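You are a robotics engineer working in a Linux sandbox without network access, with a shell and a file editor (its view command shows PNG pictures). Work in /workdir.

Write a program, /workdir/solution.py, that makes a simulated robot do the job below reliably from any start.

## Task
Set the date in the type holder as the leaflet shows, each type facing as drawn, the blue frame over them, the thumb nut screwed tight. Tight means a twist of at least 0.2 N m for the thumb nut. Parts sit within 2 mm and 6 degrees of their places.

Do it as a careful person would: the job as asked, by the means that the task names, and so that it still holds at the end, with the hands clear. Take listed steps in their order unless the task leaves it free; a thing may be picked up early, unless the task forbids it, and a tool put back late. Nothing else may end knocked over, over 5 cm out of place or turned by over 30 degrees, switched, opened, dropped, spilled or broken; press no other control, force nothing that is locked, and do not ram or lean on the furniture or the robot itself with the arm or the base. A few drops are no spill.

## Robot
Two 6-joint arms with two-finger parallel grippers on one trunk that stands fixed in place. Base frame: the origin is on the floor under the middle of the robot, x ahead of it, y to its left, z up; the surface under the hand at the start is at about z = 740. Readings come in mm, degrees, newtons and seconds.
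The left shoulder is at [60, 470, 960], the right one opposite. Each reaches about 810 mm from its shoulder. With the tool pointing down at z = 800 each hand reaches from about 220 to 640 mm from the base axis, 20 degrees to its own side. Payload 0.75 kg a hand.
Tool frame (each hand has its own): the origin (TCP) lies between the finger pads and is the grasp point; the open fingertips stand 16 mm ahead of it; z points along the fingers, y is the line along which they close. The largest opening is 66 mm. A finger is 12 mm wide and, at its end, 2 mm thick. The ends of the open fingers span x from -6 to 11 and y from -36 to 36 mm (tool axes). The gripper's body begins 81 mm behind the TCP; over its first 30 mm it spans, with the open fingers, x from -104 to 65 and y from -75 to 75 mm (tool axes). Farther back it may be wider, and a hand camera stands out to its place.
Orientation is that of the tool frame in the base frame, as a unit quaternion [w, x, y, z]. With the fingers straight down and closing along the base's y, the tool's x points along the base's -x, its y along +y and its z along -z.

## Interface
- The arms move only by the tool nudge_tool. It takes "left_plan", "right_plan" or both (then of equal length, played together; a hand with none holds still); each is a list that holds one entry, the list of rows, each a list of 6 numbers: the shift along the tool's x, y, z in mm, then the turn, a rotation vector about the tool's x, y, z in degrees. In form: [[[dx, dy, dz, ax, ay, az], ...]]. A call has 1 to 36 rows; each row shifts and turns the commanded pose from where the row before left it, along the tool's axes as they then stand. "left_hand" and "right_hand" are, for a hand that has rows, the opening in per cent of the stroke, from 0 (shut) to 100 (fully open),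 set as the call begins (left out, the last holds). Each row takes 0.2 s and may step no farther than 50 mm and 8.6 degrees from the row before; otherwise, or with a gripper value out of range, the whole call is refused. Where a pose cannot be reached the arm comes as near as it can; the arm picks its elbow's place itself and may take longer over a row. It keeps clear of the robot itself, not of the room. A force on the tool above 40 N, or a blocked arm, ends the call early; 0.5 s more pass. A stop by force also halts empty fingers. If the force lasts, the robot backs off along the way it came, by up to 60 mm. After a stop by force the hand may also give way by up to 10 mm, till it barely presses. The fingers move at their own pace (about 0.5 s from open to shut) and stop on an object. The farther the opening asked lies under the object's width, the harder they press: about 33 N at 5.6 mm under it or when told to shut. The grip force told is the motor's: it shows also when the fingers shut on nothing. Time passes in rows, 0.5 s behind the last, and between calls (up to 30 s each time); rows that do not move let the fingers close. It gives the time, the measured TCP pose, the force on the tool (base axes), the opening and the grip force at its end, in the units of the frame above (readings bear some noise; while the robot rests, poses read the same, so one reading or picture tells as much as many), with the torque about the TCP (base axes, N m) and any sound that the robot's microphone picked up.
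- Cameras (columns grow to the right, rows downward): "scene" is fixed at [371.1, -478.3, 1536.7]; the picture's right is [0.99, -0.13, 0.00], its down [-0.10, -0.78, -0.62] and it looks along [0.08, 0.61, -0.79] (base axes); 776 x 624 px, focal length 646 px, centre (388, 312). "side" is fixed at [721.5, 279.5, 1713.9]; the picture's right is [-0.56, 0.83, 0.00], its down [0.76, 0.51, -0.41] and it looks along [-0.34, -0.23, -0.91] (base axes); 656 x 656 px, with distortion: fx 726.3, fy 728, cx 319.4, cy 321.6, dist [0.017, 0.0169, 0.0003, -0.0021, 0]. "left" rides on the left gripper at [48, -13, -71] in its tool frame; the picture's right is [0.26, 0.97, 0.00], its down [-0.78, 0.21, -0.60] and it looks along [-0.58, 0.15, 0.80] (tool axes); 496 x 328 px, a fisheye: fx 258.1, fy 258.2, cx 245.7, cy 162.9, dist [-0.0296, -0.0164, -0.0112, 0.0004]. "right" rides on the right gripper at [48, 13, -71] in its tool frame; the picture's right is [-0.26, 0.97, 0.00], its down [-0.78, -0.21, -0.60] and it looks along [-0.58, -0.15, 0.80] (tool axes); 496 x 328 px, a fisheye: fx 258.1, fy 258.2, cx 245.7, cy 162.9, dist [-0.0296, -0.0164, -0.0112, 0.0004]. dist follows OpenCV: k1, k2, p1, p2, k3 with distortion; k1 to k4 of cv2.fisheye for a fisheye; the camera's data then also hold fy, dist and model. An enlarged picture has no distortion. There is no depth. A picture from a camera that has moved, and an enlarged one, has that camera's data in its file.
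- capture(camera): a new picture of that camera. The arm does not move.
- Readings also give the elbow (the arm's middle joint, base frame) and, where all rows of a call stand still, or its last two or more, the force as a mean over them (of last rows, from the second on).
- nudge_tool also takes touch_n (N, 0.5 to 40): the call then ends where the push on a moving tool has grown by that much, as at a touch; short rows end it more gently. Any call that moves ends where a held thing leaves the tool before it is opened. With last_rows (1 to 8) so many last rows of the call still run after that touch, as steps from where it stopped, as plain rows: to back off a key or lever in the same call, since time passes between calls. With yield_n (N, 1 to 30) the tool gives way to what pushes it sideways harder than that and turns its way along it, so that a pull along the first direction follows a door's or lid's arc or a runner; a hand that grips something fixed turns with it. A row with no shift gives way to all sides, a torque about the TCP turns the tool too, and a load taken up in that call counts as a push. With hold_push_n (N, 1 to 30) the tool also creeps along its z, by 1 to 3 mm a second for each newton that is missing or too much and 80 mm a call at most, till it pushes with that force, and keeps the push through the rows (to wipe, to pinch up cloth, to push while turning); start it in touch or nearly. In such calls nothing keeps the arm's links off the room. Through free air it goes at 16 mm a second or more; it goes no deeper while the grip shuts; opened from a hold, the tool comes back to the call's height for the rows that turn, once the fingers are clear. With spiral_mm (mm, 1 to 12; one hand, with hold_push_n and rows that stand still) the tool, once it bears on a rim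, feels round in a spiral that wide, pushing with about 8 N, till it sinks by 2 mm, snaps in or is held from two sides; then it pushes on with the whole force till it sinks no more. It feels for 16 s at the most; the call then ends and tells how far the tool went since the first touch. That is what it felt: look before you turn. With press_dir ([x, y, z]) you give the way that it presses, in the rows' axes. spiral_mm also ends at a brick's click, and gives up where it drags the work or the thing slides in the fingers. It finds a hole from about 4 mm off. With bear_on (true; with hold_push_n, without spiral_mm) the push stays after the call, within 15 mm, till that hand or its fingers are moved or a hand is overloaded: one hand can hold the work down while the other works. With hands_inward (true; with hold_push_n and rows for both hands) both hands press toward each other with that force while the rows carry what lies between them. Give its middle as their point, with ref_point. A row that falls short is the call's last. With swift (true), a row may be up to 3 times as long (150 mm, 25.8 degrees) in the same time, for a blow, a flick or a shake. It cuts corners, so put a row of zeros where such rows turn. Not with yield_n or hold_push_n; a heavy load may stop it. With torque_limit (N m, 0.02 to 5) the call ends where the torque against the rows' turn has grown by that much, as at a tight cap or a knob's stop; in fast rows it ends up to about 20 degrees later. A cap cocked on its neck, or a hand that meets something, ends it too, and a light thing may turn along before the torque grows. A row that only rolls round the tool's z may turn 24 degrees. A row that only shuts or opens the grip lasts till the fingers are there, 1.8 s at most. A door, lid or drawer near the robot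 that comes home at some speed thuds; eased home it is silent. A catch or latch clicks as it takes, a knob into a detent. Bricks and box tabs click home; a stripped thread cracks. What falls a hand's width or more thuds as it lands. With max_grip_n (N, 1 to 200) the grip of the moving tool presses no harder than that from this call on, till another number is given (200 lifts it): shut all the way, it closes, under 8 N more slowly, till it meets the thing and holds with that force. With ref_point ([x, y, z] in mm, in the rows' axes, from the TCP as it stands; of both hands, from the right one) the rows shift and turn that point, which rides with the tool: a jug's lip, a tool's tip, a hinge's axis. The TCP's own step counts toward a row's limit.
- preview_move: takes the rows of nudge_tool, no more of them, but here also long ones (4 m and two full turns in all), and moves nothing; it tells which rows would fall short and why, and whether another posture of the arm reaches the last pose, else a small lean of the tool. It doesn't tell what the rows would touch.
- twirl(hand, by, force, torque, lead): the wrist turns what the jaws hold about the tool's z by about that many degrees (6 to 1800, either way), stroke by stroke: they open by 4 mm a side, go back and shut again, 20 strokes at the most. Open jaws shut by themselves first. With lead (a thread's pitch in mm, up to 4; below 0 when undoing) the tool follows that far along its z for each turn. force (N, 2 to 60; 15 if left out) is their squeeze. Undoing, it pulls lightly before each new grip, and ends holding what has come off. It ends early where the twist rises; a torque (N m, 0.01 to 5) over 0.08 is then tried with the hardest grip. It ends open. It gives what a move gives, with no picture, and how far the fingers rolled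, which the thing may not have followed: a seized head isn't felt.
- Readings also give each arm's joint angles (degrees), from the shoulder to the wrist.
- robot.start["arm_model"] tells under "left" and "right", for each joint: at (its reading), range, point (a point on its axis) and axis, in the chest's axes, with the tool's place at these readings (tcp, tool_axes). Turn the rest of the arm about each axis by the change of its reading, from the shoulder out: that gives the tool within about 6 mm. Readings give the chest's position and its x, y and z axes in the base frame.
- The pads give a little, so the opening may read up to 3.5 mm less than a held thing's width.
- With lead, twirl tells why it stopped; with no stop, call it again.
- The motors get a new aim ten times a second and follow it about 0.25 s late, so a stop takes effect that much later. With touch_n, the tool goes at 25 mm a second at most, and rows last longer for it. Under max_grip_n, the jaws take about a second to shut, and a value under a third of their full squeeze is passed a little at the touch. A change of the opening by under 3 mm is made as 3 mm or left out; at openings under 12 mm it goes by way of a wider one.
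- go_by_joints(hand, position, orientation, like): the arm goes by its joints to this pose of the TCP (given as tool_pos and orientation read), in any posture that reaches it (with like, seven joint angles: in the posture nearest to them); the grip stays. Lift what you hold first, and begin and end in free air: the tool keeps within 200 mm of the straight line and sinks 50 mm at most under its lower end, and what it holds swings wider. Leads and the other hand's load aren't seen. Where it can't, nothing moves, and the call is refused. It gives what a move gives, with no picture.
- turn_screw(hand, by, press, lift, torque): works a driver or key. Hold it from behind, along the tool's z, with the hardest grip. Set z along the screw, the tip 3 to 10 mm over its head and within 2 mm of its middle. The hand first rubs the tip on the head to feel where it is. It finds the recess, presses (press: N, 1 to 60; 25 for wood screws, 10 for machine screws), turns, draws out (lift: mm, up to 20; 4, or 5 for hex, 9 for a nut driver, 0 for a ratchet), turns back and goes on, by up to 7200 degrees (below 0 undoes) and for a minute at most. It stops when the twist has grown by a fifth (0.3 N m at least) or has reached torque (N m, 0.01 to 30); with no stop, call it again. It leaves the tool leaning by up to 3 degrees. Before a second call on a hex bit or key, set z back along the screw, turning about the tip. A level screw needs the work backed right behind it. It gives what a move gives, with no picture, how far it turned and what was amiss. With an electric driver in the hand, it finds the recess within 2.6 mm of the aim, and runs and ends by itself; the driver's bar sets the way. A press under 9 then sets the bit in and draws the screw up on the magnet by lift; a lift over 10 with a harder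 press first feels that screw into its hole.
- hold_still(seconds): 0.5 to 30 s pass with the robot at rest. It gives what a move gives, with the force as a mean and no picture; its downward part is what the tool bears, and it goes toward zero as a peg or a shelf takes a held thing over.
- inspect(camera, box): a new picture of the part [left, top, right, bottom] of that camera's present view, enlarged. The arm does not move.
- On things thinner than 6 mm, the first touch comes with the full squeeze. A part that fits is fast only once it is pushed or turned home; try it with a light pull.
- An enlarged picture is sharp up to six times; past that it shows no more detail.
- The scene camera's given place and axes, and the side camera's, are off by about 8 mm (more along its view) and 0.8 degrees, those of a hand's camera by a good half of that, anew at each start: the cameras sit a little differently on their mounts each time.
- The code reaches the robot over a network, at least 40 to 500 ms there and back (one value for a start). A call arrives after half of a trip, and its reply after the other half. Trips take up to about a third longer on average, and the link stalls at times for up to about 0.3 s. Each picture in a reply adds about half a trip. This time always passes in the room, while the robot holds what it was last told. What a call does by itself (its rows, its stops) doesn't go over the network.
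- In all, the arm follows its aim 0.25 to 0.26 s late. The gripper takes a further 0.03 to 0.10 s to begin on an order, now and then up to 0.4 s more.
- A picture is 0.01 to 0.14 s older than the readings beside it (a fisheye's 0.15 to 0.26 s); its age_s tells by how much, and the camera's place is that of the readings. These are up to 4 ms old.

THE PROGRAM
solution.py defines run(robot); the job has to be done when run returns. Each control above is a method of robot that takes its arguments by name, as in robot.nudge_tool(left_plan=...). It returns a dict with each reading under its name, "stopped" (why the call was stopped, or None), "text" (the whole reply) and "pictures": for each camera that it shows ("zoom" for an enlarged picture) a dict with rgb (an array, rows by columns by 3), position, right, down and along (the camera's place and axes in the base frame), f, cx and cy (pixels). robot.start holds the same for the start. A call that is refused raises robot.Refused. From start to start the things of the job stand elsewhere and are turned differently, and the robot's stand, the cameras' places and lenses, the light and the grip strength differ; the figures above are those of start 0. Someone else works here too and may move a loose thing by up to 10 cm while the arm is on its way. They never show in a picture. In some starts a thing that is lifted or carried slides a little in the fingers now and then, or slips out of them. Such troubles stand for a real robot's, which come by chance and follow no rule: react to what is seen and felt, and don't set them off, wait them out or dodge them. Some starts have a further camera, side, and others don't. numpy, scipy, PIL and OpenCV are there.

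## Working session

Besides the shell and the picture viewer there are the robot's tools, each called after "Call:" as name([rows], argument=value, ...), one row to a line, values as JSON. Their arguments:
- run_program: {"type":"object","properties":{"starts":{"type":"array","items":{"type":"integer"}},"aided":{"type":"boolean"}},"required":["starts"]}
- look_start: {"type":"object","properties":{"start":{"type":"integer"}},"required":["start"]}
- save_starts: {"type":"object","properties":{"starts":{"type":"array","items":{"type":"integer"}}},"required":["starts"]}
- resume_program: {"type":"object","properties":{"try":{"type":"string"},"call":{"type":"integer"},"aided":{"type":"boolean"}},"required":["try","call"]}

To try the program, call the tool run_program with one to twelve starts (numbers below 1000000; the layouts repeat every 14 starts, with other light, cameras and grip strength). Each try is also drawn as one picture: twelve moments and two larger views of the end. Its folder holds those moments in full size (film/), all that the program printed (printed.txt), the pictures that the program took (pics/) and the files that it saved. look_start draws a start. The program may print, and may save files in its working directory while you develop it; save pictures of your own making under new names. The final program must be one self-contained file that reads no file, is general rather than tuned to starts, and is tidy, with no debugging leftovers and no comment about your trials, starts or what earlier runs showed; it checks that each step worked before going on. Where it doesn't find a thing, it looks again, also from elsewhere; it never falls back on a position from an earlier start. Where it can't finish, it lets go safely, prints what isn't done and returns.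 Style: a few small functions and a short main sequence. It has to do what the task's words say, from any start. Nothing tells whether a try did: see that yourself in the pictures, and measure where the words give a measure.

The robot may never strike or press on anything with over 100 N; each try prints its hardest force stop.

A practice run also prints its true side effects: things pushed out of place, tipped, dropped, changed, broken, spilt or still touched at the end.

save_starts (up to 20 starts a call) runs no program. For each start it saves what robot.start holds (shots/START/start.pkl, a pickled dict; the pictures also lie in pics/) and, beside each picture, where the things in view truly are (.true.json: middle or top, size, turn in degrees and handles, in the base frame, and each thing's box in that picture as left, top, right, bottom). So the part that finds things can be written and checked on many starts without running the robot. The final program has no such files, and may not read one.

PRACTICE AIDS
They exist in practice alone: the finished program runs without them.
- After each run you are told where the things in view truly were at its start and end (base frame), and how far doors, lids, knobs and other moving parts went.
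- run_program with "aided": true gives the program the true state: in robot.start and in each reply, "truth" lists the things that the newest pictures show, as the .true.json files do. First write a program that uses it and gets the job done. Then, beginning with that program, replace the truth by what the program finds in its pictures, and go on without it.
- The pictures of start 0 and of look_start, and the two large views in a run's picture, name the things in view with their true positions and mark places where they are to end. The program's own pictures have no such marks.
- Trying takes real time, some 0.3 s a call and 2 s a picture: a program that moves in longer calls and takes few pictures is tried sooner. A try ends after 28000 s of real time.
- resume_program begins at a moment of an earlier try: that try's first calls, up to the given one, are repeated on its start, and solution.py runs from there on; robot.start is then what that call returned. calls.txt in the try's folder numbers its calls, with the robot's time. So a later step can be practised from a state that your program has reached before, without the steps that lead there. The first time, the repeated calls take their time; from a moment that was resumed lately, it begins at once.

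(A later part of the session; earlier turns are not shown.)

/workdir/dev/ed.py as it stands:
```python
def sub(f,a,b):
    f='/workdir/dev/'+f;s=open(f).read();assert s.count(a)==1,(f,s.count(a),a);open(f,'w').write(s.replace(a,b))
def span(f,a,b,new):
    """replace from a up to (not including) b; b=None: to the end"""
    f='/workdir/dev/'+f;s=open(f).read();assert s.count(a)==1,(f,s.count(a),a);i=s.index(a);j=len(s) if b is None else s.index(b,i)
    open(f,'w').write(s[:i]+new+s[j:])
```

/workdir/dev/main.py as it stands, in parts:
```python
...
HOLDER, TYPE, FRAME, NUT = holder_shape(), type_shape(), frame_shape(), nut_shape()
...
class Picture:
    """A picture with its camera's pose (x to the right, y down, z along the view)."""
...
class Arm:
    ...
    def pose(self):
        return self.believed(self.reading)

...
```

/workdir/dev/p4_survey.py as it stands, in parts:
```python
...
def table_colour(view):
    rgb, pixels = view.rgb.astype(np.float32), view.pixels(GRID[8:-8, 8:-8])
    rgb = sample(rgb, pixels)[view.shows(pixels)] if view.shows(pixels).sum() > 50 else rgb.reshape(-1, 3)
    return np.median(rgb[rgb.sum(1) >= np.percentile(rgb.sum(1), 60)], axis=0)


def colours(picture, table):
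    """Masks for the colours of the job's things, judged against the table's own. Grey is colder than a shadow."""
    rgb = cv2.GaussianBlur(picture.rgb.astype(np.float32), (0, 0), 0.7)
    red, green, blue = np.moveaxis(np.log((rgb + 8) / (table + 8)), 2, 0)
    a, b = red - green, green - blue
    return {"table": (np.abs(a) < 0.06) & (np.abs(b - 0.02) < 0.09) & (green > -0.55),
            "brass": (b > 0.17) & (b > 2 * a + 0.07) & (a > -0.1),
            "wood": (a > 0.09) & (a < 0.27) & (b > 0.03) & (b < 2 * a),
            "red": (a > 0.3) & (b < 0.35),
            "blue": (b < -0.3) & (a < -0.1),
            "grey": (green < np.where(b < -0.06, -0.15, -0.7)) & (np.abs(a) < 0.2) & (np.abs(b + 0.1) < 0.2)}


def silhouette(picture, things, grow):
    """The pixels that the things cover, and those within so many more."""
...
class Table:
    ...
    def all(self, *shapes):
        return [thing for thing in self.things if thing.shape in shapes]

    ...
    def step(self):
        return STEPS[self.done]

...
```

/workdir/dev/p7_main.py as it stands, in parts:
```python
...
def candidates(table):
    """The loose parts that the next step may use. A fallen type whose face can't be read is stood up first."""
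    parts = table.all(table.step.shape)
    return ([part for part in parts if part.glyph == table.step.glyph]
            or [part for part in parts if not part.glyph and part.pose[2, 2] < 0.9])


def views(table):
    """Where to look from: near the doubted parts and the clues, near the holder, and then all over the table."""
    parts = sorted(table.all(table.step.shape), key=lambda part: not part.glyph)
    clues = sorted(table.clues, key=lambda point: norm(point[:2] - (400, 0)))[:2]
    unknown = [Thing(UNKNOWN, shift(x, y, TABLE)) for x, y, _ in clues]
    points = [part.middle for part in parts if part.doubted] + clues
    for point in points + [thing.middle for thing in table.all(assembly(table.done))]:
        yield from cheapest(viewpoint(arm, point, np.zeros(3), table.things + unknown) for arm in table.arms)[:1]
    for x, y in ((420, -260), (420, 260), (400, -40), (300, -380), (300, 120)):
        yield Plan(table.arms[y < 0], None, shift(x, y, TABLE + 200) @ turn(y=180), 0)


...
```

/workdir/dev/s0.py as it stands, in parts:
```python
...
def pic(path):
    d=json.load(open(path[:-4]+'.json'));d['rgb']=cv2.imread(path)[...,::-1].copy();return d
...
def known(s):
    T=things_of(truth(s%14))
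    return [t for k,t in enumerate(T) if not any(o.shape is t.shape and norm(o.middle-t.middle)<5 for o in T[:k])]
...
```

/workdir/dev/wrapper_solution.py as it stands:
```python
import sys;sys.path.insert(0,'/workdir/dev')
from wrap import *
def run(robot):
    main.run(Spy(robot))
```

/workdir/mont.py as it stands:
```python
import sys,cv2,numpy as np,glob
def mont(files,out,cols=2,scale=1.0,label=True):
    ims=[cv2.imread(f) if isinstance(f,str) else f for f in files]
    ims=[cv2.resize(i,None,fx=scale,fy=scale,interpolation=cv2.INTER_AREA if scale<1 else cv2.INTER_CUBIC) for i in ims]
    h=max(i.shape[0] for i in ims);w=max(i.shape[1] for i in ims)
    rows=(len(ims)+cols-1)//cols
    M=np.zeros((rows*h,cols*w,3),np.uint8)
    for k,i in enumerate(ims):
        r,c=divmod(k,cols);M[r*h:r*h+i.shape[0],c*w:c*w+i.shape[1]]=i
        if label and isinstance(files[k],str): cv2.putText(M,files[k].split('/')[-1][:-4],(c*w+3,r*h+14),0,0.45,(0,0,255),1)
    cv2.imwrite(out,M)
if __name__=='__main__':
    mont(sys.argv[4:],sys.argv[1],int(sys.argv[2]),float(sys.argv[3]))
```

Call:
run_program(starts=[112,113,114,115,116,117,118,119,120,121,122,123], aided=true)

```text
start 112: the program ran to its end; ended at 58 s after 30 calls; force stops 0; side effects: none; picture: runs/042_start112/film.png
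truly, at the start (base frame, mm): type holder middle [415.0, 55.0, 761.0], turned 174.0 degrees; figure one type middle [605.0, -212.0, 755.0], turned -118.0 degrees; letter kay type middle [422.0, -39.0, 755.0], turned 62.0 degrees; figure two type middle [591.0, -92.0, 755.0], turned 170.0 degrees; figure seven type middle [472.0, 137.0, 755.0], turned 54.0 degrees; figure two type middle [335.0, -227.0, 755.0], turned -83.0 degrees; blue clamp frame middle [455.0, 361.0, 758.0], turned -74.0 degrees; thumb nut middle [604.0, 60.0, 746.0], turned -75.0 degrees; frame rest middle [455.0, 361.0, 748.0], turned -74.0 degrees; figure five type middle [476.0, -76.0, 763.0], turned -90.0 degrees; type board middle [505.0, -145.0, 744.0], turned -90.0 degrees; figure three type middle [534.0, -145.0, 763.0], turned -90.0 degrees; blue dosing cup middle [515.0, 620.0, 758.0], turned -90.0 degrees
truly, at the end (base frame, mm): type holder middle [415.0, 55.0, 761.0], turned 174.0 degrees; figure one type middle [605.0, -212.0, 755.0], turned -118.0 degrees; letter kay type middle [422.0, -39.0, 755.0], turned 62.0 degrees; figure two type middle [591.0, -92.0, 755.0], turned 170.0 degrees; figure seven type middle [472.0, 137.0, 755.0], turned 54.0 degrees; figure two type middle [335.0, -227.0, 755.0], turned -83.0 degrees; blue clamp frame middle [455.0, 361.0, 758.0], turned -74.0 degrees; thumb nut middle [604.0, 60.0, 746.0], turned -75.0 degrees; frame rest middle [455.0, 361.0, 748.0], turned -74.0 degrees
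RES 0 True 30 [True, True] [ 9.7 -8.   0. ] HOLDER:0/0/2 1:6/0/0 K:2/0/0 2:5/0/1 7:1/0/0 2:3/0/0 FRAME:7/0/1 NUT:5/0/0 5:2/1/0 REST:7/0/1 BOARD:11/0/0 3:4/0/0 leaflet [array([ 2. , -0.5,  0.5]), array([ 1.6,  1.8, -0.9])]

start 113: the program ran to its end; ended at 66 s after 30 calls; force stops 0; side effects: none; picture: runs/042_start113/film.png
truly, at the start (base frame, mm): type holder middle [341.0, 176.0, 761.0], turned 75.0 degrees; figure one type middle [517.0, -346.0, 748.0], turned 115.0 degrees; letter kay type middle [692.0, -298.0, 755.0], turned 157.0 degrees; figure two type middle [348.0, -372.0, 755.0], turned 0.0 degrees; figure seven type middle [435.0, -176.0, 760.0], turned -122.0 degrees; figure two type middle [291.0, -31.0, 755.0], turned -166.0 degrees; blue clamp frame middle [507.0, 304.0, 758.0], turned -86.0 degrees; thumb nut middle [540.0, 108.0, 746.0], turned -6.0 degrees; frame rest middle [507.0, 304.0, 748.0], turned -86.0 degrees; blue dosing cup middle [515.0, 470.0, 758.0], turned -90.0 degrees; figure five type middle [481.0, -154.0, 763.0], turned -102.0 degrees; steel hopper middle [625.0, 450.0, 786.0], turned -90.0 degrees; blue dosing cup middle [440.0, 515.0, 758.0], turned -90.0 degrees; type board middle [496.0, -227.0, 744.0], turned -102.0 degrees; figure three type middle [524.0, -233.0, 763.0], turned -102.0 degrees; blue dosing cup middle [440.0, 590.0, 758.0], turned -90.0 degrees
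truly, at the end (base frame, mm): type holder middle [341.0, 176.0, 761.0], turned 75.0 degrees; figure one type middle [517.0, -346.0, 748.0], turned 115.0 degrees; letter kay type middle [692.0, -298.0, 755.0], turned 157.0 degrees; figure two type middle [348.0, -372.0, 755.0], turned 0.0 degrees; figure seven type middle [435.0, -176.0, 760.0], turned -122.0 degrees; figure two type middle [291.0, -31.0, 755.0], turned -166.0 degrees; blue clamp frame middle [507.0, 304.0, 758.0], turned -86.0 degrees; thumb nut middle [540.0, 108.0, 746.0], turned -6.0 degrees
RES 1 True 30 [True, True] [4.4 2.7 0. ] HOLDER:0/0/0 1=None:9/-6/90 K:10/0/0 2:9/0/1 7:7/7/45 2:4/0/0 FRAME:2/0/0 NUT:4/0/0 5:6/0/0 REST:2/0/0 BOARD:8/0/0 3:8/0/0 leaflet [array([ 3.5, -0. ,  0.8]), array([-0.2,  2.8, -1.9])]

start 114: the program ran to its end; ended at 64 s after 30 calls; force stops 0; side effects: none; picture: runs/042_start114/film.png
truly, at the start (base frame, mm): type holder middle [425.0, 73.0, 761.0], turned 32.0 degrees; figure one type middle [602.0, 17.0, 755.0], turned -12.0 degrees; letter kay type middle [410.0, -174.0, 755.0], turned -169.0 degrees; figure two type middle [674.0, -309.0, 755.0], turned 83.0 degrees; figure seven type middle [515.0, -122.0, 755.0], turned 102.0 degrees; figure two type middle [318.0, -144.0, 755.0], turned -2.0 degrees; blue clamp frame middle [605.0, 285.0, 758.0], turned -91.0 degrees; thumb nut middle [467.0, 247.0, 746.0], turned -150.0 degrees; figure five type middle [476.0, -176.0, 763.0], turned -90.0 degrees; type board middle [505.0, -245.0, 744.0], turned -90.0 degrees; figure three type middle [534.0, -245.0, 763.0], turned -90.0 degrees; frame rest middle [605.0, 285.0, 748.0], turned -91.0 degrees
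truly, at the end (base frame, mm): type holder middle [425.0, 73.0, 761.0], turned 32.0 degrees; figure one type middle [602.0, 17.0, 755.0], turned -12.0 degrees; letter kay type middle [410.0, -174.0, 755.0], turned -169.0 degrees; figure two type middle [674.0, -309.0, 755.0], turned 83.0 degrees; figure seven type middle [515.0, -122.0, 755.0], turned 102.0 degrees; figure two type middle [318.0, -144.0, 755.0], turned -2.0 degrees; blue clamp frame middle [605.0, 285.0, 758.0], turned -91.0 degrees; thumb nut middle [467.0, 247.0, 746.0], turned -150.0 degrees; figure five type middle [476.0, -176.0, 763.0], turned -90.0 degrees
RES 2 True 30 [True, True] [ -1.5 -14.3   0. ] HOLDER:0/0/1 1:4/0/0 K:5/0/0 2:6/0/0 7:4/0/1 2:6/0/0 FRAME:14/0/0 NUT:6/0/0 5:5/1/0 BOARD:7/0/1 3:5/1/0 EXTRA RESTNone[598.2 257.6 743.8] leaflet [array([-2.7,  0.2, -0.5]), array([-0. ,  1.3, -3.5])]

start 115: the program ran to its end; ended at 59 s after 30 calls; force stops 0; side effects: none; picture: runs/042_start115/film.png
truly, at the start (base frame, mm): type holder middle [338.0, 169.0, 761.0], turned 61.0 degrees; figure one type middle [621.0, -396.0, 755.0], turned -112.0 degrees; letter kay type middle [419.0, -416.0, 755.0], turned -76.0 degrees; figure two type middle [391.0, -262.0, 755.0], turned -138.0 degrees; figure seven type middle [554.0, -157.0, 755.0], turned -73.0 degrees; figure two type middle [454.0, -370.0, 763.0], turned -28.0 degrees; blue clamp frame middle [576.0, 237.0, 758.0], turned -100.0 degrees; thumb nut middle [508.0, -12.0, 746.0], turned 127.0 degrees; figure five type middle [456.0, -220.0, 763.0], turned -84.0 degrees; figure three type middle [521.0, -282.0, 763.0], turned -84.0 degrees; type board middle [492.0, -285.0, 744.0], turned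 -84.0 degrees; frame rest middle [576.0, 237.0, 748.0], turned -100.0 degrees
truly, at the end (base frame, mm): type holder middle [338.0, 169.0, 761.0], turned 61.0 degrees; figure one type middle [621.0, -396.0, 755.0], turned -112.0 degrees; letter kay type middle [419.0, -416.0, 755.0], turned -76.0 degrees; figure two type middle [391.0, -262.0, 755.0], turned -138.0 degrees; figure seven type middle [554.0, -157.0, 755.0], turned -73.0 degrees; figure two type middle [454.0, -370.0, 763.0], turned -28.0 degrees; blue clamp frame middle [576.0, 237.0, 758.0], turned -100.0 degrees; thumb nut middle [508.0, -12.0, 746.0], turned 127.0 degrees; figure five type middle [456.0, -220.0, 763.0], turned -84.0 degrees; type board middle [492.0, -285.0, 744.0], turned -84.0 degrees
RES 3 True 30 [True, True] [-2.2 11.8  0. ] HOLDER:0/0/0 1:2/0/0 K:2/0/0 2:2/0/1 7:1/0/1 2:2/1/1 FRAME:1/0/0 NUT:1/0/0 5:2/0/1 REST:1/0/0 BOARD:2/0/1 3:2/0/1 leaflet [array([-1.5,  0.6, -2.8]), array([-3.9, -0.5,  3. ])]

start 116: the program ran to its end; ended at 58 s after 31 calls; force stops 0; side effects: none; picture: runs/042_start116/film.png
truly, at the start (base frame, mm): type holder middle [314.0, 31.0, 761.0], turned -69.0 degrees; figure one type middle [392.0, -282.0, 755.0], turned -47.0 degrees; letter kay type middle [316.0, -251.0, 755.0], turned 9.0 degrees; figure two type middle [476.0, -405.0, 755.0], turned -103.0 degrees; figure seven type middle [553.0, 25.0, 755.0], turned 87.0 degrees; figure two type middle [417.0, -102.0, 755.0], turned -111.0 degrees; blue clamp frame middle [482.0, 244.0, 758.0], turned -59.0 degrees; thumb nut middle [604.0, 89.0, 746.0], turned 115.0 degrees; figure five type middle [476.0, -176.0, 763.0], turned -90.0 degrees; figure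 three type middle [534.0, -245.0, 763.0], turned -90.0 degrees; type board middle [505.0, -245.0, 744.0], turned -90.0 degrees; frame rest middle [482.0, 244.0, 748.0], turned -59.0 degrees
truly, at the end (base frame, mm): type holder middle [314.0, 31.0, 761.0], turned -69.0 degrees; figure one type middle [392.0, -282.0, 755.0], turned -47.0 degrees; letter kay type middle [316.0, -251.0, 755.0], turned 9.0 degrees; figure two type middle [476.0, -405.0, 755.0], turned -103.0 degrees; figure seven type middle [553.0, 25.0, 755.0], turned 87.0 degrees; figure two type middle [417.0, -102.0, 755.0], turned -111.0 degrees; blue clamp frame middle [482.0, 244.0, 758.0], turned -59.0 degrees; thumb nut middle [604.0, 89.0, 746.0], turned 115.0 degrees
RES 4 True 31 [True, True] [ 4.1 -1.2  0. ] HOLDER:0/0/1 1:4/0/0 K:4/0/1 2:6/0/0 7:3/0/0 2:3/0/0 FRAME:3/0/1 NUT:3/0/0 5:4/0/0 BOARD:2/0/1 3:5/1/0 REST:3/0/1 EXTRA TYPENone[ 640.3 -475.6  759. ] leaflet [array([ 0.7,  0. , -1.7]), array([ 2.6,  1.2, -3.5])]

start 117: the program ran to its end; ended at 63 s after 30 calls; force stops 0; side effects: none; picture: runs/042_start117/film.png
truly, at the start (base frame, mm): type holder middle [485.0, 164.0, 761.0], turned -90.0 degrees; figure one type middle [610.0, 65.0, 755.0], turned 34.0 degrees; letter kay type middle [458.0, -165.0, 755.0], turned -150.0 degrees; figure two type middle [345.0, -30.0, 755.0], turned -138.0 degrees; figure seven type middle [562.0, 134.0, 755.0], turned 158.0 degrees; figure two type middle [647.0, -184.0, 755.0], turned 3.0 degrees; blue clamp frame middle [582.0, 358.0, 758.0], turned -104.0 degrees; thumb nut middle [382.0, 151.0, 746.0], turned 63.0 degrees; figure five type middle [526.0, -76.0, 763.0], turned -90.0 degrees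; type board middle [555.0, -145.0, 744.0], turned -90.0 degrees; figure three type middle [584.0, -145.0, 763.0], turned -90.0 degrees; frame rest middle [582.0, 358.0, 748.0], turned -104.0 degrees
truly, at the end (base frame, mm): type holder middle [485.0, 164.0, 761.0], turned -90.0 degrees; figure one type middle [610.0, 65.0, 755.0], turned 34.0 degrees; letter kay type middle [458.0, -165.0, 755.0], turned -150.0 degrees; figure two type middle [345.0, -30.0, 755.0], turned -138.0 degrees; figure seven type middle [562.0, 134.0, 755.0], turned 158.0 degrees; figure two type middle [647.0, -184.0, 755.0], turned 3.0 degrees; blue clamp frame middle [582.0, 358.0, 758.0], turned -104.0 degrees; thumb nut middle [382.0, 151.0, 746.0], turned 63.0 degrees
RES 5 True 30 [True, True] [7.  0.8 0. ] HOLDER:0/0/0 1:2/0/1 K:3/0/0 2:3/0/1 7:1/0/1 2:4/0/1 FRAME:1/0/0 NUT:1/0/0 REST:1/0/0 5:2/0/0 BOARD:2/0/0 3:3/0/0 leaflet [array([-2.8, -0.6, -1.8]), array([ 0.4,  7.2, -3.3])]

start 118: the program ran to its end; ended at 71 s after 34 calls; force stops 0; side effects: none; picture: runs/042_start118/film.png
truly, at the start (base frame, mm): type holder middle [417.0, 153.0, 761.0], turned -178.0 degrees; figure one type middle [438.0, 33.0, 755.0], turned -66.0 degrees; letter kay type middle [297.0, -36.0, 755.0], turned -87.0 degrees; figure two type middle [616.0, -165.0, 755.0], turned -132.0 degrees; figure seven type middle [336.0, -131.0, 755.0], turned -86.0 degrees; figure two type middle [553.0, 19.0, 755.0], turned 106.0 degrees; blue clamp frame middle [440.0, 383.0, 758.0], turned -96.0 degrees; thumb nut middle [512.0, 89.0, 746.0], turned 104.0 degrees; frame rest middle [440.0, 383.0, 748.0], turned -96.0 degrees; figure five type middle [476.0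, -126.0, 763.0], turned -90.0 degrees; blue dosing cup middle [515.0, 570.0, 758.0], turned -90.0 degrees; type board middle [505.0, -195.0, 744.0], turned -90.0 degrees; figure three type middle [534.0, -195.0, 763.0], turned -90.0 degrees; steel hopper middle [625.0, 550.0, 786.0], turned -90.0 degrees; blue dosing cup middle [440.0, 615.0, 758.0], turned -90.0 degrees; blue dosing cup middle [440.0, 690.0, 758.0], turned -90.0 degrees
truly, at the end (base frame, mm): type holder middle [417.0, 153.0, 761.0], turned -178.0 degrees; figure one type middle [438.0, 33.0, 755.0], turned -66.0 degrees; letter kay type middle [297.0, -36.0, 755.0], turned -87.0 degrees; figure two type middle [616.0, -165.0, 755.0], turned -132.0 degrees; figure seven type middle [336.0, -131.0, 755.0], turned -86.0 degrees; figure two type middle [553.0, 19.0, 755.0], turned 106.0 degrees; blue clamp frame middle [440.0, 383.0, 758.0], turned -96.0 degrees; thumb nut middle [512.0, 89.0, 746.0], turned 104.0 degrees; frame rest middle [440.0, 383.0, 748.0], turned -96.0 degrees
RES 6 True 34 [True, True] [-7.8 -1.2  0. ] HOLDER:0/0/0 1:2/0/0 K:4/0/0 2:6/0/0 7:6/0/1 2:3/0/1 FRAME:4/0/1 NUT:2/0/0 5:4/0/1 BOARD:6/0/0 3:6/0/1 REST:4/0/1 leaflet [array([-1.1,  1.3,  0.5]), array([ 0.9,  0. , -4.7])]

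start 119: the program ran to its end; ended at 55 s after 30 calls; force stops 0; side effects: none; picture: runs/042_start119/film.png
truly, at the start (base frame, mm): type holder middle [437.0, -65.0, 761.0], turned 173.0 degrees; figure one type middle [616.0, -64.0, 755.0], turned -126.0 degrees; letter kay type middle [720.0, -342.0, 755.0], turned -102.0 degrees; figure two type middle [417.0, -210.0, 755.0], turned 50.0 degrees; figure seven type middle [542.0, 8.0, 755.0], turned -83.0 degrees; figure two type middle [336.0, -244.0, 755.0], turned 110.0 degrees; blue clamp frame middle [567.0, 224.0, 758.0], turned -115.0 degrees; thumb nut middle [335.0, 135.0, 746.0], turned -64.0 degrees; figure five type middle [526.0, -226.0, 763.0], turned -90.0 degrees; type board middle [555.0, -295.0, 744.0], turned -90.0 degrees; figure three type middle [584.0, -295.0, 763.0], turned -90.0 degrees
truly, at the end (base frame, mm): type holder middle [437.0, -65.0, 761.0], turned 173.0 degrees; figure one type middle [616.0, -64.0, 755.0], turned -126.0 degrees; letter kay type middle [720.0, -342.0, 755.0], turned -102.0 degrees; figure two type middle [417.0, -210.0, 755.0], turned 50.0 degrees; figure seven type middle [542.0, 8.0, 755.0], turned -83.0 degrees; figure two type middle [336.0, -244.0, 755.0], turned 110.0 degrees; blue clamp frame middle [567.0, 224.0, 758.0], turned -115.0 degrees; thumb nut middle [335.0, 135.0, 746.0], turned -64.0 degrees
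RES 7 True 30 [True, True] [10.6  7.7  0. ] HOLDER:0/0/1 1:2/0/0 K:7/0/0 2:3/0/0 7:2/0/0 2:4/0/0 FRAME:4/0/0 NUT:5/0/0 REST:4/0/0 5:4/0/0 BOARD:7/0/1 3=None:10/2/176 leaflet [array([ 1.3, -1.6, -1.3]), array([ 3.1,  2.9, -0.2])]

start 120: the program ran to its end; ended at 62 s after 30 calls; force stops 0; side effects: none; picture: runs/042_start120/film.png
truly, at the start (base frame, mm): type holder middle [396.0, 105.0, 761.0], turned 49.0 degrees; figure one type middle [381.0, -76.0, 755.0], turned -99.0 degrees; letter kay type middle [594.0, -41.0, 755.0], turned 102.0 degrees; figure two type middle [306.0, -313.0, 755.0], turned 60.0 degrees; figure seven type middle [626.0, -163.0, 755.0], turned 73.0 degrees; figure two type middle [332.0, -100.0, 755.0], turned 51.0 degrees; blue clamp frame middle [504.0, 365.0, 758.0], turned -79.0 degrees; thumb nut middle [598.0, 171.0, 746.0], turned -5.0 degrees; figure five type middle [476.0, -176.0, 763.0], turned -90.0 degrees; frame rest middle [504.0, 365.0, 748.0], turned -79.0 degrees; type board middle [505.0, -245.0, 744.0], turned -90.0 degrees; figure three type middle [534.0, -245.0, 763.0], turned -90.0 degrees
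truly, at the end (base frame, mm): type holder middle [396.0, 105.0, 761.0], turned 49.0 degrees; figure one type middle [381.0, -76.0, 755.0], turned -99.0 degrees; letter kay type middle [594.0, -41.0, 755.0], turned 102.0 degrees; figure two type middle [306.0, -313.0, 755.0], turned 60.0 degrees; figure seven type middle [626.0, -163.0, 755.0], turned 73.0 degrees; figure two type middle [332.0, -100.0, 755.0], turned 51.0 degrees; blue clamp frame middle [504.0, 365.0, 758.0], turned -79.0 degrees; thumb nut middle [598.0, 171.0, 746.0], turned -5.0 degrees; figure five type middle [476.0, -176.0, 763.0], turned -90.0 degrees
RES 8 True 30 [True, True] [-4.3 15.2  0. ] HOLDER:0/0/1 1:4/0/1 K:6/0/1 2:10/0/1 7:9/0/0 2:4/0/1 FRAME:7/0/1 NUT:3/0/0 5:10/1/1 BOARD:15/0/0 3=None:26/0/162 REST:7/0/1 leaflet [array([ 3.3, -2.5, -5.1]), array([-2.5, -0.7, -0. ])]

start 121: the program ran to its end; ended at 53 s after 30 calls; force stops 0; side effects: none; picture: runs/042_start121/film.png
truly, at the start (base frame, mm): type holder middle [364.0, 33.0, 761.0], turned -38.0 degrees; figure one type middle [378.0, -284.0, 755.0], turned -28.0 degrees; letter kay type middle [380.0, -160.0, 755.0], turned 104.0 degrees; figure two type middle [556.0, -165.0, 748.0], turned 50.0 degrees; figure seven type middle [690.0, -238.0, 755.0], turned 145.0 degrees; figure two type middle [575.0, -102.0, 755.0], turned 98.0 degrees; blue clamp frame middle [476.0, 261.0, 758.0], turned -62.0 degrees; thumb nut middle [566.0, 74.0, 746.0], turned 131.0 degrees; figure five type middle [488.0, -206.0, 763.0], turned -91.0 degrees; type board middle [516.0, -276.0, 744.0], turned -91.0 degrees; figure three type middle [545.0, -276.0, 763.0], turned -91.0 degrees; frame rest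 middle [476.0, 261.0, 748.0], turned -62.0 degrees
truly, at the end (base frame, mm): type holder middle [364.0, 33.0, 761.0], turned -38.0 degrees; figure one type middle [378.0, -284.0, 755.0], turned -28.0 degrees; letter kay type middle [380.0, -160.0, 755.0], turned 104.0 degrees; figure two type middle [556.0, -165.0, 748.0], turned 50.0 degrees; figure seven type middle [690.0, -238.0, 755.0], turned 145.0 degrees; figure two type middle [575.0, -102.0, 755.0], turned 98.0 degrees; blue clamp frame middle [476.0, 261.0, 758.0], turned -62.0 degrees; thumb nut middle [566.0, 74.0, 746.0], turned 131.0 degrees; frame rest middle [476.0, 261.0, 748.0], turned -62.0 degrees
RES 9 True 30 [True, True] [15.5 -1.3  0. ] HOLDER:0/0/0 1:2/0/3 K:2/0/1 2:4/-6/90 7:6/0/1 2:3/0/1 FRAME:2/0/1 NUT:1/0/0 5:3/0/0 3:4/0/0 BOARD:4/0/0 REST:2/0/1 leaflet [array([-0.1, -1. , -0.5]), array([-1.3, -1.8, -1.3])]

start 122: the program ran to its end; ended at 63 s after 31 calls; force stops 0; side effects: none; picture: runs/042_start122/film.png
truly, at the start (base frame, mm): type holder middle [418.0, 161.0, 761.0], turned -179.0 degrees; figure one type middle [410.0, -216.0, 755.0], turned -26.0 degrees; letter kay type middle [611.0, -264.0, 755.0], turned 32.0 degrees; figure two type middle [391.0, 65.0, 755.0], turned 106.0 degrees; figure seven type middle [474.0, -290.0, 755.0], turned -112.0 degrees; figure two type middle [289.0, -66.0, 755.0], turned -143.0 degrees; blue clamp frame middle [536.0, 398.0, 758.0], turned -77.0 degrees; thumb nut middle [440.0, 47.0, 746.0], turned -106.0 degrees; figure five type middle [476.0, -76.0, 763.0], turned -90.0 degrees; type board middle [505.0, -145.0, 744.0], turned -90.0 degrees; figure three type middle [534.0, -145.0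, 763.0], turned -90.0 degrees; frame rest middle [536.0, 398.0, 748.0], turned -77.0 degrees
truly, at the end (base frame, mm): type holder middle [418.0, 161.0, 761.0], turned -179.0 degrees; figure one type middle [410.0, -216.0, 755.0], turned -26.0 degrees; letter kay type middle [611.0, -264.0, 755.0], turned 32.0 degrees; figure two type middle [391.0, 65.0, 755.0], turned 106.0 degrees; figure seven type middle [474.0, -290.0, 755.0], turned -112.0 degrees; figure two type middle [289.0, -66.0, 755.0], turned -143.0 degrees; blue clamp frame middle [536.0, 398.0, 758.0], turned -77.0 degrees; thumb nut middle [440.0, 47.0, 746.0], turned -106.0 degrees
RES 10 True 31 [True, True] [ 9.  -1.7  0. ] HOLDER:0/0/0 1:5/0/1 K:8/0/0 2:1/0/0 7:6/0/0 2:3/0/2 FRAME:4/0/1 NUT:2/0/0 5:3/1/0 BOARD:4/0/1 3:5/0/1 REST:4/0/1 leaflet [array([-0.6, -1.4, -0.3]), array([-0.6,  2.5, -4.3])]

start 123: the program ran to its end; ended at 65 s after 30 calls; force stops 0; side effects: none; picture: runs/042_start123/film.png
truly, at the start (base frame, mm): type holder middle [560.0, 44.0, 761.0], turned -13.0 degrees; figure one type middle [614.0, -46.0, 755.0], turned 31.0 degrees; letter kay type middle [435.0, -98.0, 755.0], turned -99.0 degrees; figure two type middle [473.0, -401.0, 755.0], turned 85.0 degrees; figure seven type middle [415.0, -235.0, 755.0], turned 119.0 degrees; figure two type middle [762.0, -324.0, 755.0], turned 146.0 degrees; blue clamp frame middle [609.0, 291.0, 758.0], turned -108.0 degrees; thumb nut middle [414.0, 241.0, 746.0], turned 116.0 degrees; frame rest middle [609.0, 291.0, 748.0], turned -108.0 degrees
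truly, at the end (base frame, mm): type holder middle [560.0, 44.0, 761.0], turned -13.0 degrees; figure one type middle [614.0, -46.0, 755.0], turned 31.0 degrees; letter kay type middle [435.0, -98.0, 755.0], turned -99.0 degrees; figure two type middle [473.0, -401.0, 755.0], turned 85.0 degrees; figure seven type middle [415.0, -235.0, 755.0], turned 119.0 degrees; figure two type middle [762.0, -324.0, 755.0], turned 146.0 degrees; blue clamp frame middle [609.0, 291.0, 758.0], turned -108.0 degrees; thumb nut middle [414.0, 241.0, 746.0], turned 116.0 degrees
RES 11 True 30 [True, True] [19.4  4.5  0. ] HOLDER:0/0/0 1:1/0/0 K:2/0/0 2:4/0/1 7:3/0/0 2:3/0/0 FRAME:2/0/1 NUT:2/0/1 5:2/0/0 BOARD:4/0/0 3:3/0/0 REST:2/0/1 leaflet [array([2.8, 1.3, 0.7]), array([ 1.5,  0.5, -2.1])]
```

```bash
cd /workdir; grep -h "examine.*TYPE.*None" runs/042_start1{16,19,20}/log.txt; F=""; for s in 116 119 120; do for n in $(grep "examine.*TYPE [0-9.]* None" runs/042_start$s/log.txt | awk '{print $3}'); do F="$F runs/042_start$s/$(printf o%03d_examine.jpg $n)"; done; F="$F $(ls runs/042_start$s/pics/01*_scene.png | head -1)"; done; echo $F; python3 mont.py v/a.png 4 0.55 $F
```

```text
[20] examine 12 TYPE 0.73 None [ 649.2 -481.9  734.7  -68.6    3.6    5.9]
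[18] examine 10 TYPE 0.85 None [ 596.5 -295.   731.7   13.3  -12.3   93. ]
[19] examine 11 TYPE 0.60 None [ 529.6 -214.6  739.6   60.   -54.6   95.7]
runs/042_start116/o012_examine.jpg runs/042_start116/pics/011_scene.png runs/042_start119/o010_examine.jpg runs/042_start119/pics/011_scene.png runs/042_start120/o011_examine.jpg runs/042_start120/pics/011_scene.png
```

View /workdir/v/a.png

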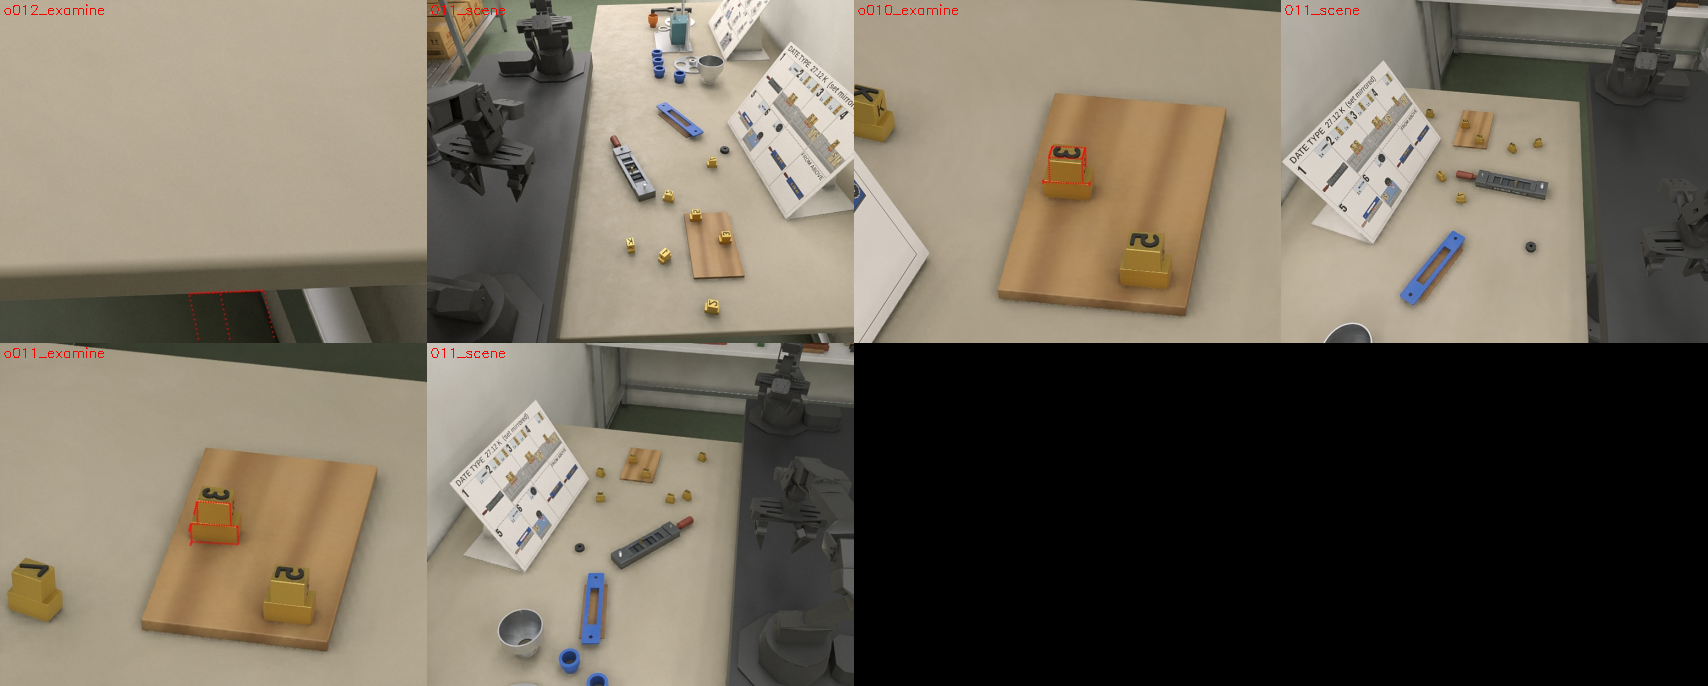

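```bash
cd /workdir/dev; cat > /tmp/e3.py <<'E'
from ed import *
sub('p4_survey.py','''(b > 2 * a + 0.07) & (a > -0.1),''','''(b > 2 * a + 0.07) & (a > -0.1) & (green > -1),''')
span('p7_main.py','''    """The loose parts that the next''','''

def views''','''    """The loose parts that the next step may use, sure ones if there are any. A fallen type may prove to be one."""
    parts = table.all(table.step.shape)
    parts = ([part for part in parts if part.glyph == table.step.glyph]
             or [part for part in parts if not part.glyph and part.pose[2, 2] < 0.9])
    return [part for part in parts if not part.doubted] or parts
''')
E
./py /tmp/e3.py; python3 build.py; cd ..; cat > /tmp/b1.py <<'E'
from s0 import *
for d in sorted(glob.glob('/workdir/runs/042_start*')):
    s=int(d.split('start')[-1]);W=Picture(pic(sorted(glob.glob(d+'/pics/01*_scene.png'))[0]));tab=table_colour(W)
    rgb = cv2.GaussianBlur(W.rgb.astype(np.float32), (0, 0), 0.7)
    red, green, blue = np.moveaxis(np.log((rgb + 8) / (tab + 8)), 2, 0);a,b=red-green,green-blue
    m=(b > 0.17) & (b > 2 * a + 0.07) & (a > -0.1)
    sil=silhouette(W,[t for t in known(s) if t.shape is TYPE],12)
    print(s,np.percentile(green[m&sil],[1,5,50])*10,end='; ')
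E
dev/py /tmp/b1.py; echo; for d in 042_start116 042_start113; do dev/py dev/mock.py /workdir/runs/$d; done; cp dev/wrapper_solution.py solution.py
```

```text
112 [-9.7 -8.8 -4.6]; 113 [-9.4 -8.4 -3.5]; 114 [-8.3 -7.6 -3.6]; 115 [-9. -8. -4.]; 116 [-9.6 -9.  -4. ]; 117 [-9.7 -7.9 -1.9]; 118 [-7.6 -6.4 -4. ]; 119 [-7.5 -6.6 -4.3]; 120 [-7.6 -6.3 -4.1]; 121 [-10.   -7.8  -3.6]; 122 [-9.2 -7.1 -4.1]; 123 [-10.2  -8.5  -2. ]; 
116 4 8s 0 HOLDER:4/0/1 1:5/0/0 K:6/0/1 2:6/0/0 7:5/0/0 2:4/0/0 FRAME:6/0/1 NUT:4/0/0 5:5/0/0 BOARD:4/0/1 3:6/1/0 REST:6/0/1
113 1 10s 0 HOLDER:5/0/0 1=None:7/-6/90 K:10/0/0 2:7/0/1 7:6/7/45 2:3/0/0 FRAME:7/0/0 NUT:7/0/0 5:6/0/0 REST:7/0/0 BOARD:7/0/0 3:8/0/0
```

Call:
run_program(starts=[81,73,75,77,79,85])

```text
start 81: the program ran to its end; ended at 1784 s after 892 calls; force stops 0; side effects: none; picture: runs/043_start81/film.png
truly, at the start (base frame, mm): type holder middle [560.0, 44.0, 761.0], turned -13.0 degrees; figure one type middle [614.0, -46.0, 755.0], turned 31.0 degrees; letter kay type middle [435.0, -98.0, 755.0], turned -99.0 degrees; figure two type middle [473.0, -401.0, 755.0], turned 85.0 degrees; figure seven type middle [415.0, -235.0, 755.0], turned 119.0 degrees; figure two type middle [762.0, -324.0, 755.0], turned 146.0 degrees; blue clamp frame middle [609.0, 291.0, 758.0], turned -108.0 degrees; thumb nut middle [414.0, 241.0, 746.0], turned 116.0 degrees; figure five type middle [576.0, -226.0, 763.0], turned -90.0 degrees; type board middle [605.0, -295.0, 744.0], turned -90.0 degrees; figure three type middle [634.0, -295.0, 763.0], turned -90.0 degrees; frame rest middle [609.0, 291.0, 748.0], turned -108.0 degrees
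truly, at the end (base frame, mm): type holder middle [385.0, 117.0, 761.0], turned -5.0 degrees; figure one type middle [417.0, 115.0, 767.0], turned -4.0 degrees; letter kay type middle [373.0, 118.0, 767.0], turned -5.0 degrees; figure two type middle [462.0, 111.0, 767.0], turned -5.0 degrees; figure seven type middle [444.0, 112.0, 767.0], turned -4.0 degrees; figure two type middle [398.0, 116.0, 767.0], turned -4.0 degrees; blue clamp frame middle [418.0, 114.0, 768.0], turned 176.0 degrees; thumb nut middle [505.0, 107.0, 776.0], turned -173.0 degrees
Setback: the right arm was stopped: stopped in row 5 (right hand): the held thing left the tool; the commanded pose is now the measured one.
Setback: a type is not the one expected.
Setback: the part did not come down on the table.
Setback: the part did not come down on the table.
Setback: there is no way to reach the part and its seat.
Setback: there is no way to reach the part and its seat.
Setback: a part is not where it was.
Setback: the left arm was stopped: stopped in row 6 (left hand): the held thing left the tool; the commanded pose is now the measured one.
Setback: the left arm was stopped: stopped in row 6 (left hand): the held thing left the tool; the commanded pose is now the measured one.
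Setback: the left arm was stopped: stopped in row 7 (left hand): the held thing left the tool; the commanded pose is now the measured one.
The date is set, the frame is on and the nut is tight.

start 73: the program ran to its end; ended at 1077 s after 558 calls; force stops 0; side effects: none; picture: runs/043_start73/film.png
truly, at the start (base frame, mm): type holder middle [338.0, 169.0, 761.0], turned 61.0 degrees; figure one type middle [621.0, -396.0, 755.0], turned -112.0 degrees; letter kay type middle [419.0, -416.0, 755.0], turned -76.0 degrees; figure two type middle [392.0, -262.0, 755.0], turned -138.0 degrees; figure seven type middle [554.0, -157.0, 755.0], turned -73.0 degrees; figure two type middle [455.0, -370.0, 763.0], turned -28.0 degrees; blue clamp frame middle [576.0, 237.0, 758.0], turned -100.0 degrees; thumb nut middle [508.0, -12.0, 746.0], turned 127.0 degrees; figure five type middle [456.0, -220.0, 763.0], turned -84.0 degrees; frame rest middle [576.0, 237.0, 748.0], turned -100.0 degrees; figure three type middle [521.0, -282.0, 763.0], turned -84.0 degrees; type board middle [493.0, -285.0, 744.0], turned -84.0 degrees; blue dosing cup middle [515.0, 470.0, 758.0], turned -90.0 degrees; blue dosing cup middle [440.0, 515.0, 758.0], turned -90.0 degrees; steel hopper middle [625.0, 450.0, 786.0], turned -90.0 degrees
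truly, at the end (base frame, mm): type holder middle [332.0, 173.0, 761.0], turned 66.0 degrees; figure one type middle [344.0, 201.0, 767.0], turned 66.0 degrees; letter kay type middle [328.0, 162.0, 767.0], turned 67.0 degrees; figure two type middle [338.0, 185.0, 767.0], turned 66.0 degrees; figure seven type middle [355.0, 226.0, 767.0], turned 67.0 degrees; figure two type middle [363.0, 243.0, 767.0], turned 66.0 degrees; blue clamp frame middle [346.0, 202.0, 768.0], turned 66.0 degrees; thumb nut middle [380.0, 283.0, 776.0], turned -166.0 degrees; figure five type middle [456.0, -220.0, 763.0], turned -84.0 degrees
The date is set, the frame is on and the nut is tight.

start 75: the program ran to its end; ended at 1500 s after 671 calls; force stops 0; side effects: none; picture: runs/043_start75/film.png
truly, at the start (base frame, mm): type holder middle [485.0, 164.0, 761.0], turned -90.0 degrees; figure one type middle [610.0, 65.0, 755.0], turned 34.0 degrees; letter kay type middle [458.0, -165.0, 755.0], turned -150.0 degrees; figure two type middle [345.0, -30.0, 755.0], turned -138.0 degrees; figure seven type middle [562.0, 134.0, 755.0], turned 158.0 degrees; figure two type middle [647.0, -184.0, 755.0], turned 3.0 degrees; blue clamp frame middle [582.0, 358.0, 758.0], turned -104.0 degrees; thumb nut middle [382.0, 151.0, 746.0], turned 63.0 degrees; figure five type middle [526.0, -76.0, 763.0], turned -90.0 degrees; frame rest middle [582.0, 358.0, 748.0], turned -104.0 degrees; type board middle [555.0, -145.0, 744.0], turned -90.0 degrees; figure three type middle [584.0, -145.0, 763.0], turned -90.0 degrees
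truly, at the end (base frame, mm): type holder middle [443.0, 195.0, 761.0], turned -99.0 degrees; figure one type middle [438.0, 164.0, 767.0], turned -99.0 degrees; letter kay type middle [445.0, 207.0, 767.0], turned -99.0 degrees; figure two type middle [430.0, 119.0, 767.0], turned -99.0 degrees; figure seven type middle [433.0, 137.0, 767.0], turned -99.0 degrees; figure two type middle [441.0, 182.0, 767.0], turned -99.0 degrees; blue clamp frame middle [438.0, 163.0, 768.0], turned -99.0 degrees; thumb nut middle [423.0, 76.0, 776.0], turned 157.0 degrees
Setback: the left arm was stopped: stopped in row 24 (left hand): the held thing left the tool; the commanded pose is now the measured one.
Setback: the left arm was stopped: stopped in row 33 (left hand): the held thing left the tool; the commanded pose is now the measured one.
The date is set, the frame is on and the nut is tight.

start 77: the program ran to its end; ended at 1042 s after 517 calls; force stops 0; side effects: none; picture: runs/043_start77/film.png
truly, at the start (base frame, mm): type holder middle [437.0, -65.0, 761.0], turned 173.0 degrees; figure one type middle [616.0, -64.0, 755.0], turned -126.0 degrees; letter kay type middle [720.0, -342.0, 755.0], turned -102.0 degrees; figure two type middle [417.0, -210.0, 755.0], turned 50.0 degrees; figure seven type middle [542.0, 8.0, 755.0], turned -83.0 degrees; figure two type middle [336.0, -244.0, 755.0], turned 110.0 degrees; blue clamp frame middle [567.0, 224.0, 758.0], turned -115.0 degrees; thumb nut middle [335.0, 135.0, 746.0], turned -64.0 degrees; figure five type middle [526.0, -226.0, 763.0], turned -90.0 degrees; type board middle [555.0, -295.0, 744.0], turned -90.0 degrees; figure three type middle [584.0, -295.0,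 763.0], turned -90.0 degrees
truly, at the end (base frame, mm): type holder middle [436.0, -55.0, 761.0], turned 166.0 degrees; figure one type middle [405.0, -47.0, 767.0], turned 165.0 degrees; letter kay type middle [448.0, -58.0, 767.0], turned 166.0 degrees; figure two type middle [362.0, -36.0, 767.0], turned 166.0 degrees; figure seven type middle [379.0, -40.0, 767.0], turned 166.0 degrees; figure two type middle [423.0, -51.0, 767.0], turned 166.0 degrees; blue clamp frame middle [405.0, -47.0, 768.0], turned 166.0 degrees; thumb nut middle [319.0, -25.0, 776.0], turned -93.0 degrees
Setback: the left arm was stopped: stopped in row 29 (left hand): the held thing left the tool; the commanded pose is now the measured one.
The date is set, the frame is on and the nut is tight.

start 79: the program ran to its end; ended at 1146 s after 561 calls; force stops 0; side effects: none; picture: runs/043_start79/film.png
truly, at the start (base frame, mm): type holder middle [364.0, 33.0, 761.0], turned -38.0 degrees; figure one type middle [378.0, -284.0, 755.0], turned -28.0 degrees; letter kay type middle [380.0, -160.0, 755.0], turned 104.0 degrees; figure two type middle [556.0, -165.0, 748.0], turned 50.0 degrees; figure seven type middle [690.0, -238.0, 755.0], turned 144.0 degrees; figure two type middle [575.0, -102.0, 755.0], turned 98.0 degrees; blue clamp frame middle [476.0, 260.0, 758.0], turned -62.0 degrees; thumb nut middle [566.0, 74.0, 746.0], turned 131.0 degrees; frame rest middle [476.0, 260.0, 748.0], turned -62.0 degrees; figure five type middle [488.0, -207.0, 763.0], turned -91.0 degrees; type board middle [516.0, -276.0, 744.0], turned -91.0 degrees; figure three type middle [545.0, -276.0, 763.0], turned -91.0 degrees; blue dosing cup middle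 [515.0, 470.0, 758.0], turned -90.0 degrees; date type leaflet middle [746.0, 21.0, 873.0], turned -86.0 degrees; blue dosing cup middle [440.0, 515.0, 758.0], turned -90.0 degrees; steel hopper middle [625.0, 450.0, 786.0], turned -90.0 degrees
truly, at the end (base frame, mm): type holder middle [358.0, 24.0, 761.0], turned -46.0 degrees; figure one type middle [380.0, 2.0, 767.0], turned -46.0 degrees; letter kay type middle [349.0, 33.0, 767.0], turned -46.0 degrees; figure two type middle [367.0, 15.0, 767.0], turned -46.0 degrees; figure seven type middle [398.0, -18.0, 767.0], turned -46.0 degrees; figure two type middle [411.0, -31.0, 767.0], turned -46.0 degrees; blue clamp frame middle [381.0, 0.0, 768.0], turned 134.0 degrees; thumb nut middle [441.0, -62.0, 776.0], turned -145.0 degrees
Setback: a part is not where it was.
The date is set, the frame is on and the nut is tight.

start 85: the program ran to its end; ended at 1314 s after 575 calls; force stops 0; side effects: none; picture: runs/043_start85/film.png
truly, at the start (base frame, mm): type holder middle [341.0, 176.0, 761.0], turned 75.0 degrees; figure one type middle [517.0, -346.0, 748.0], turned 115.0 degrees; letter kay type middle [692.0, -298.0, 755.0], turned 157.0 degrees; figure two type middle [348.0, -372.0, 755.0], turned 0.0 degrees; figure seven type middle [435.0, -176.0, 760.0], turned -122.0 degrees; figure two type middle [291.0, -31.0, 755.0], turned -166.0 degrees; blue clamp frame middle [507.0, 304.0, 758.0], turned -86.0 degrees; thumb nut middle [540.0, 108.0, 746.0], turned -6.0 degrees; figure five type middle [481.0, -154.0, 763.0], turned -102.0 degrees; frame rest middle [507.0, 304.0, 748.0], turned -86.0 degrees; type board middle [496.0, -227.0, 744.0], turned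 -102.0 degrees; figure three type middle [524.0, -233.0, 763.0], turned -102.0 degrees; blue dosing cup middle [515.0, 470.0, 758.0], turned -90.0 degrees; blue dosing cup middle [440.0, 515.0, 758.0], turned -90.0 degrees; steel hopper middle [625.0, 450.0, 786.0], turned -90.0 degrees; date type leaflet middle [719.0, -41.0, 873.0], turned -88.0 degrees
truly, at the end (base frame, mm): type holder middle [332.0, 179.0, 761.0], turned 82.0 degrees; figure one type middle [337.0, 210.0, 767.0], turned 82.0 degrees; letter kay type middle [330.0, 167.0, 767.0], turned 82.0 degrees; figure two type middle [334.0, 191.0, 767.0], turned 82.0 degrees; figure seven type middle [340.0, 236.0, 767.0], turned 82.0 degrees; figure two type middle [343.0, 255.0, 767.0], turned 82.0 degrees; blue clamp frame middle [337.0, 210.0, 768.0], turned -98.0 degrees; thumb nut middle [349.0, 298.0, 776.0], turned 55.0 degrees
Setback: a part is not where it was.
Setback: the part does not sit in its seat.
The date is set, the frame is on and the nut is tight.
```

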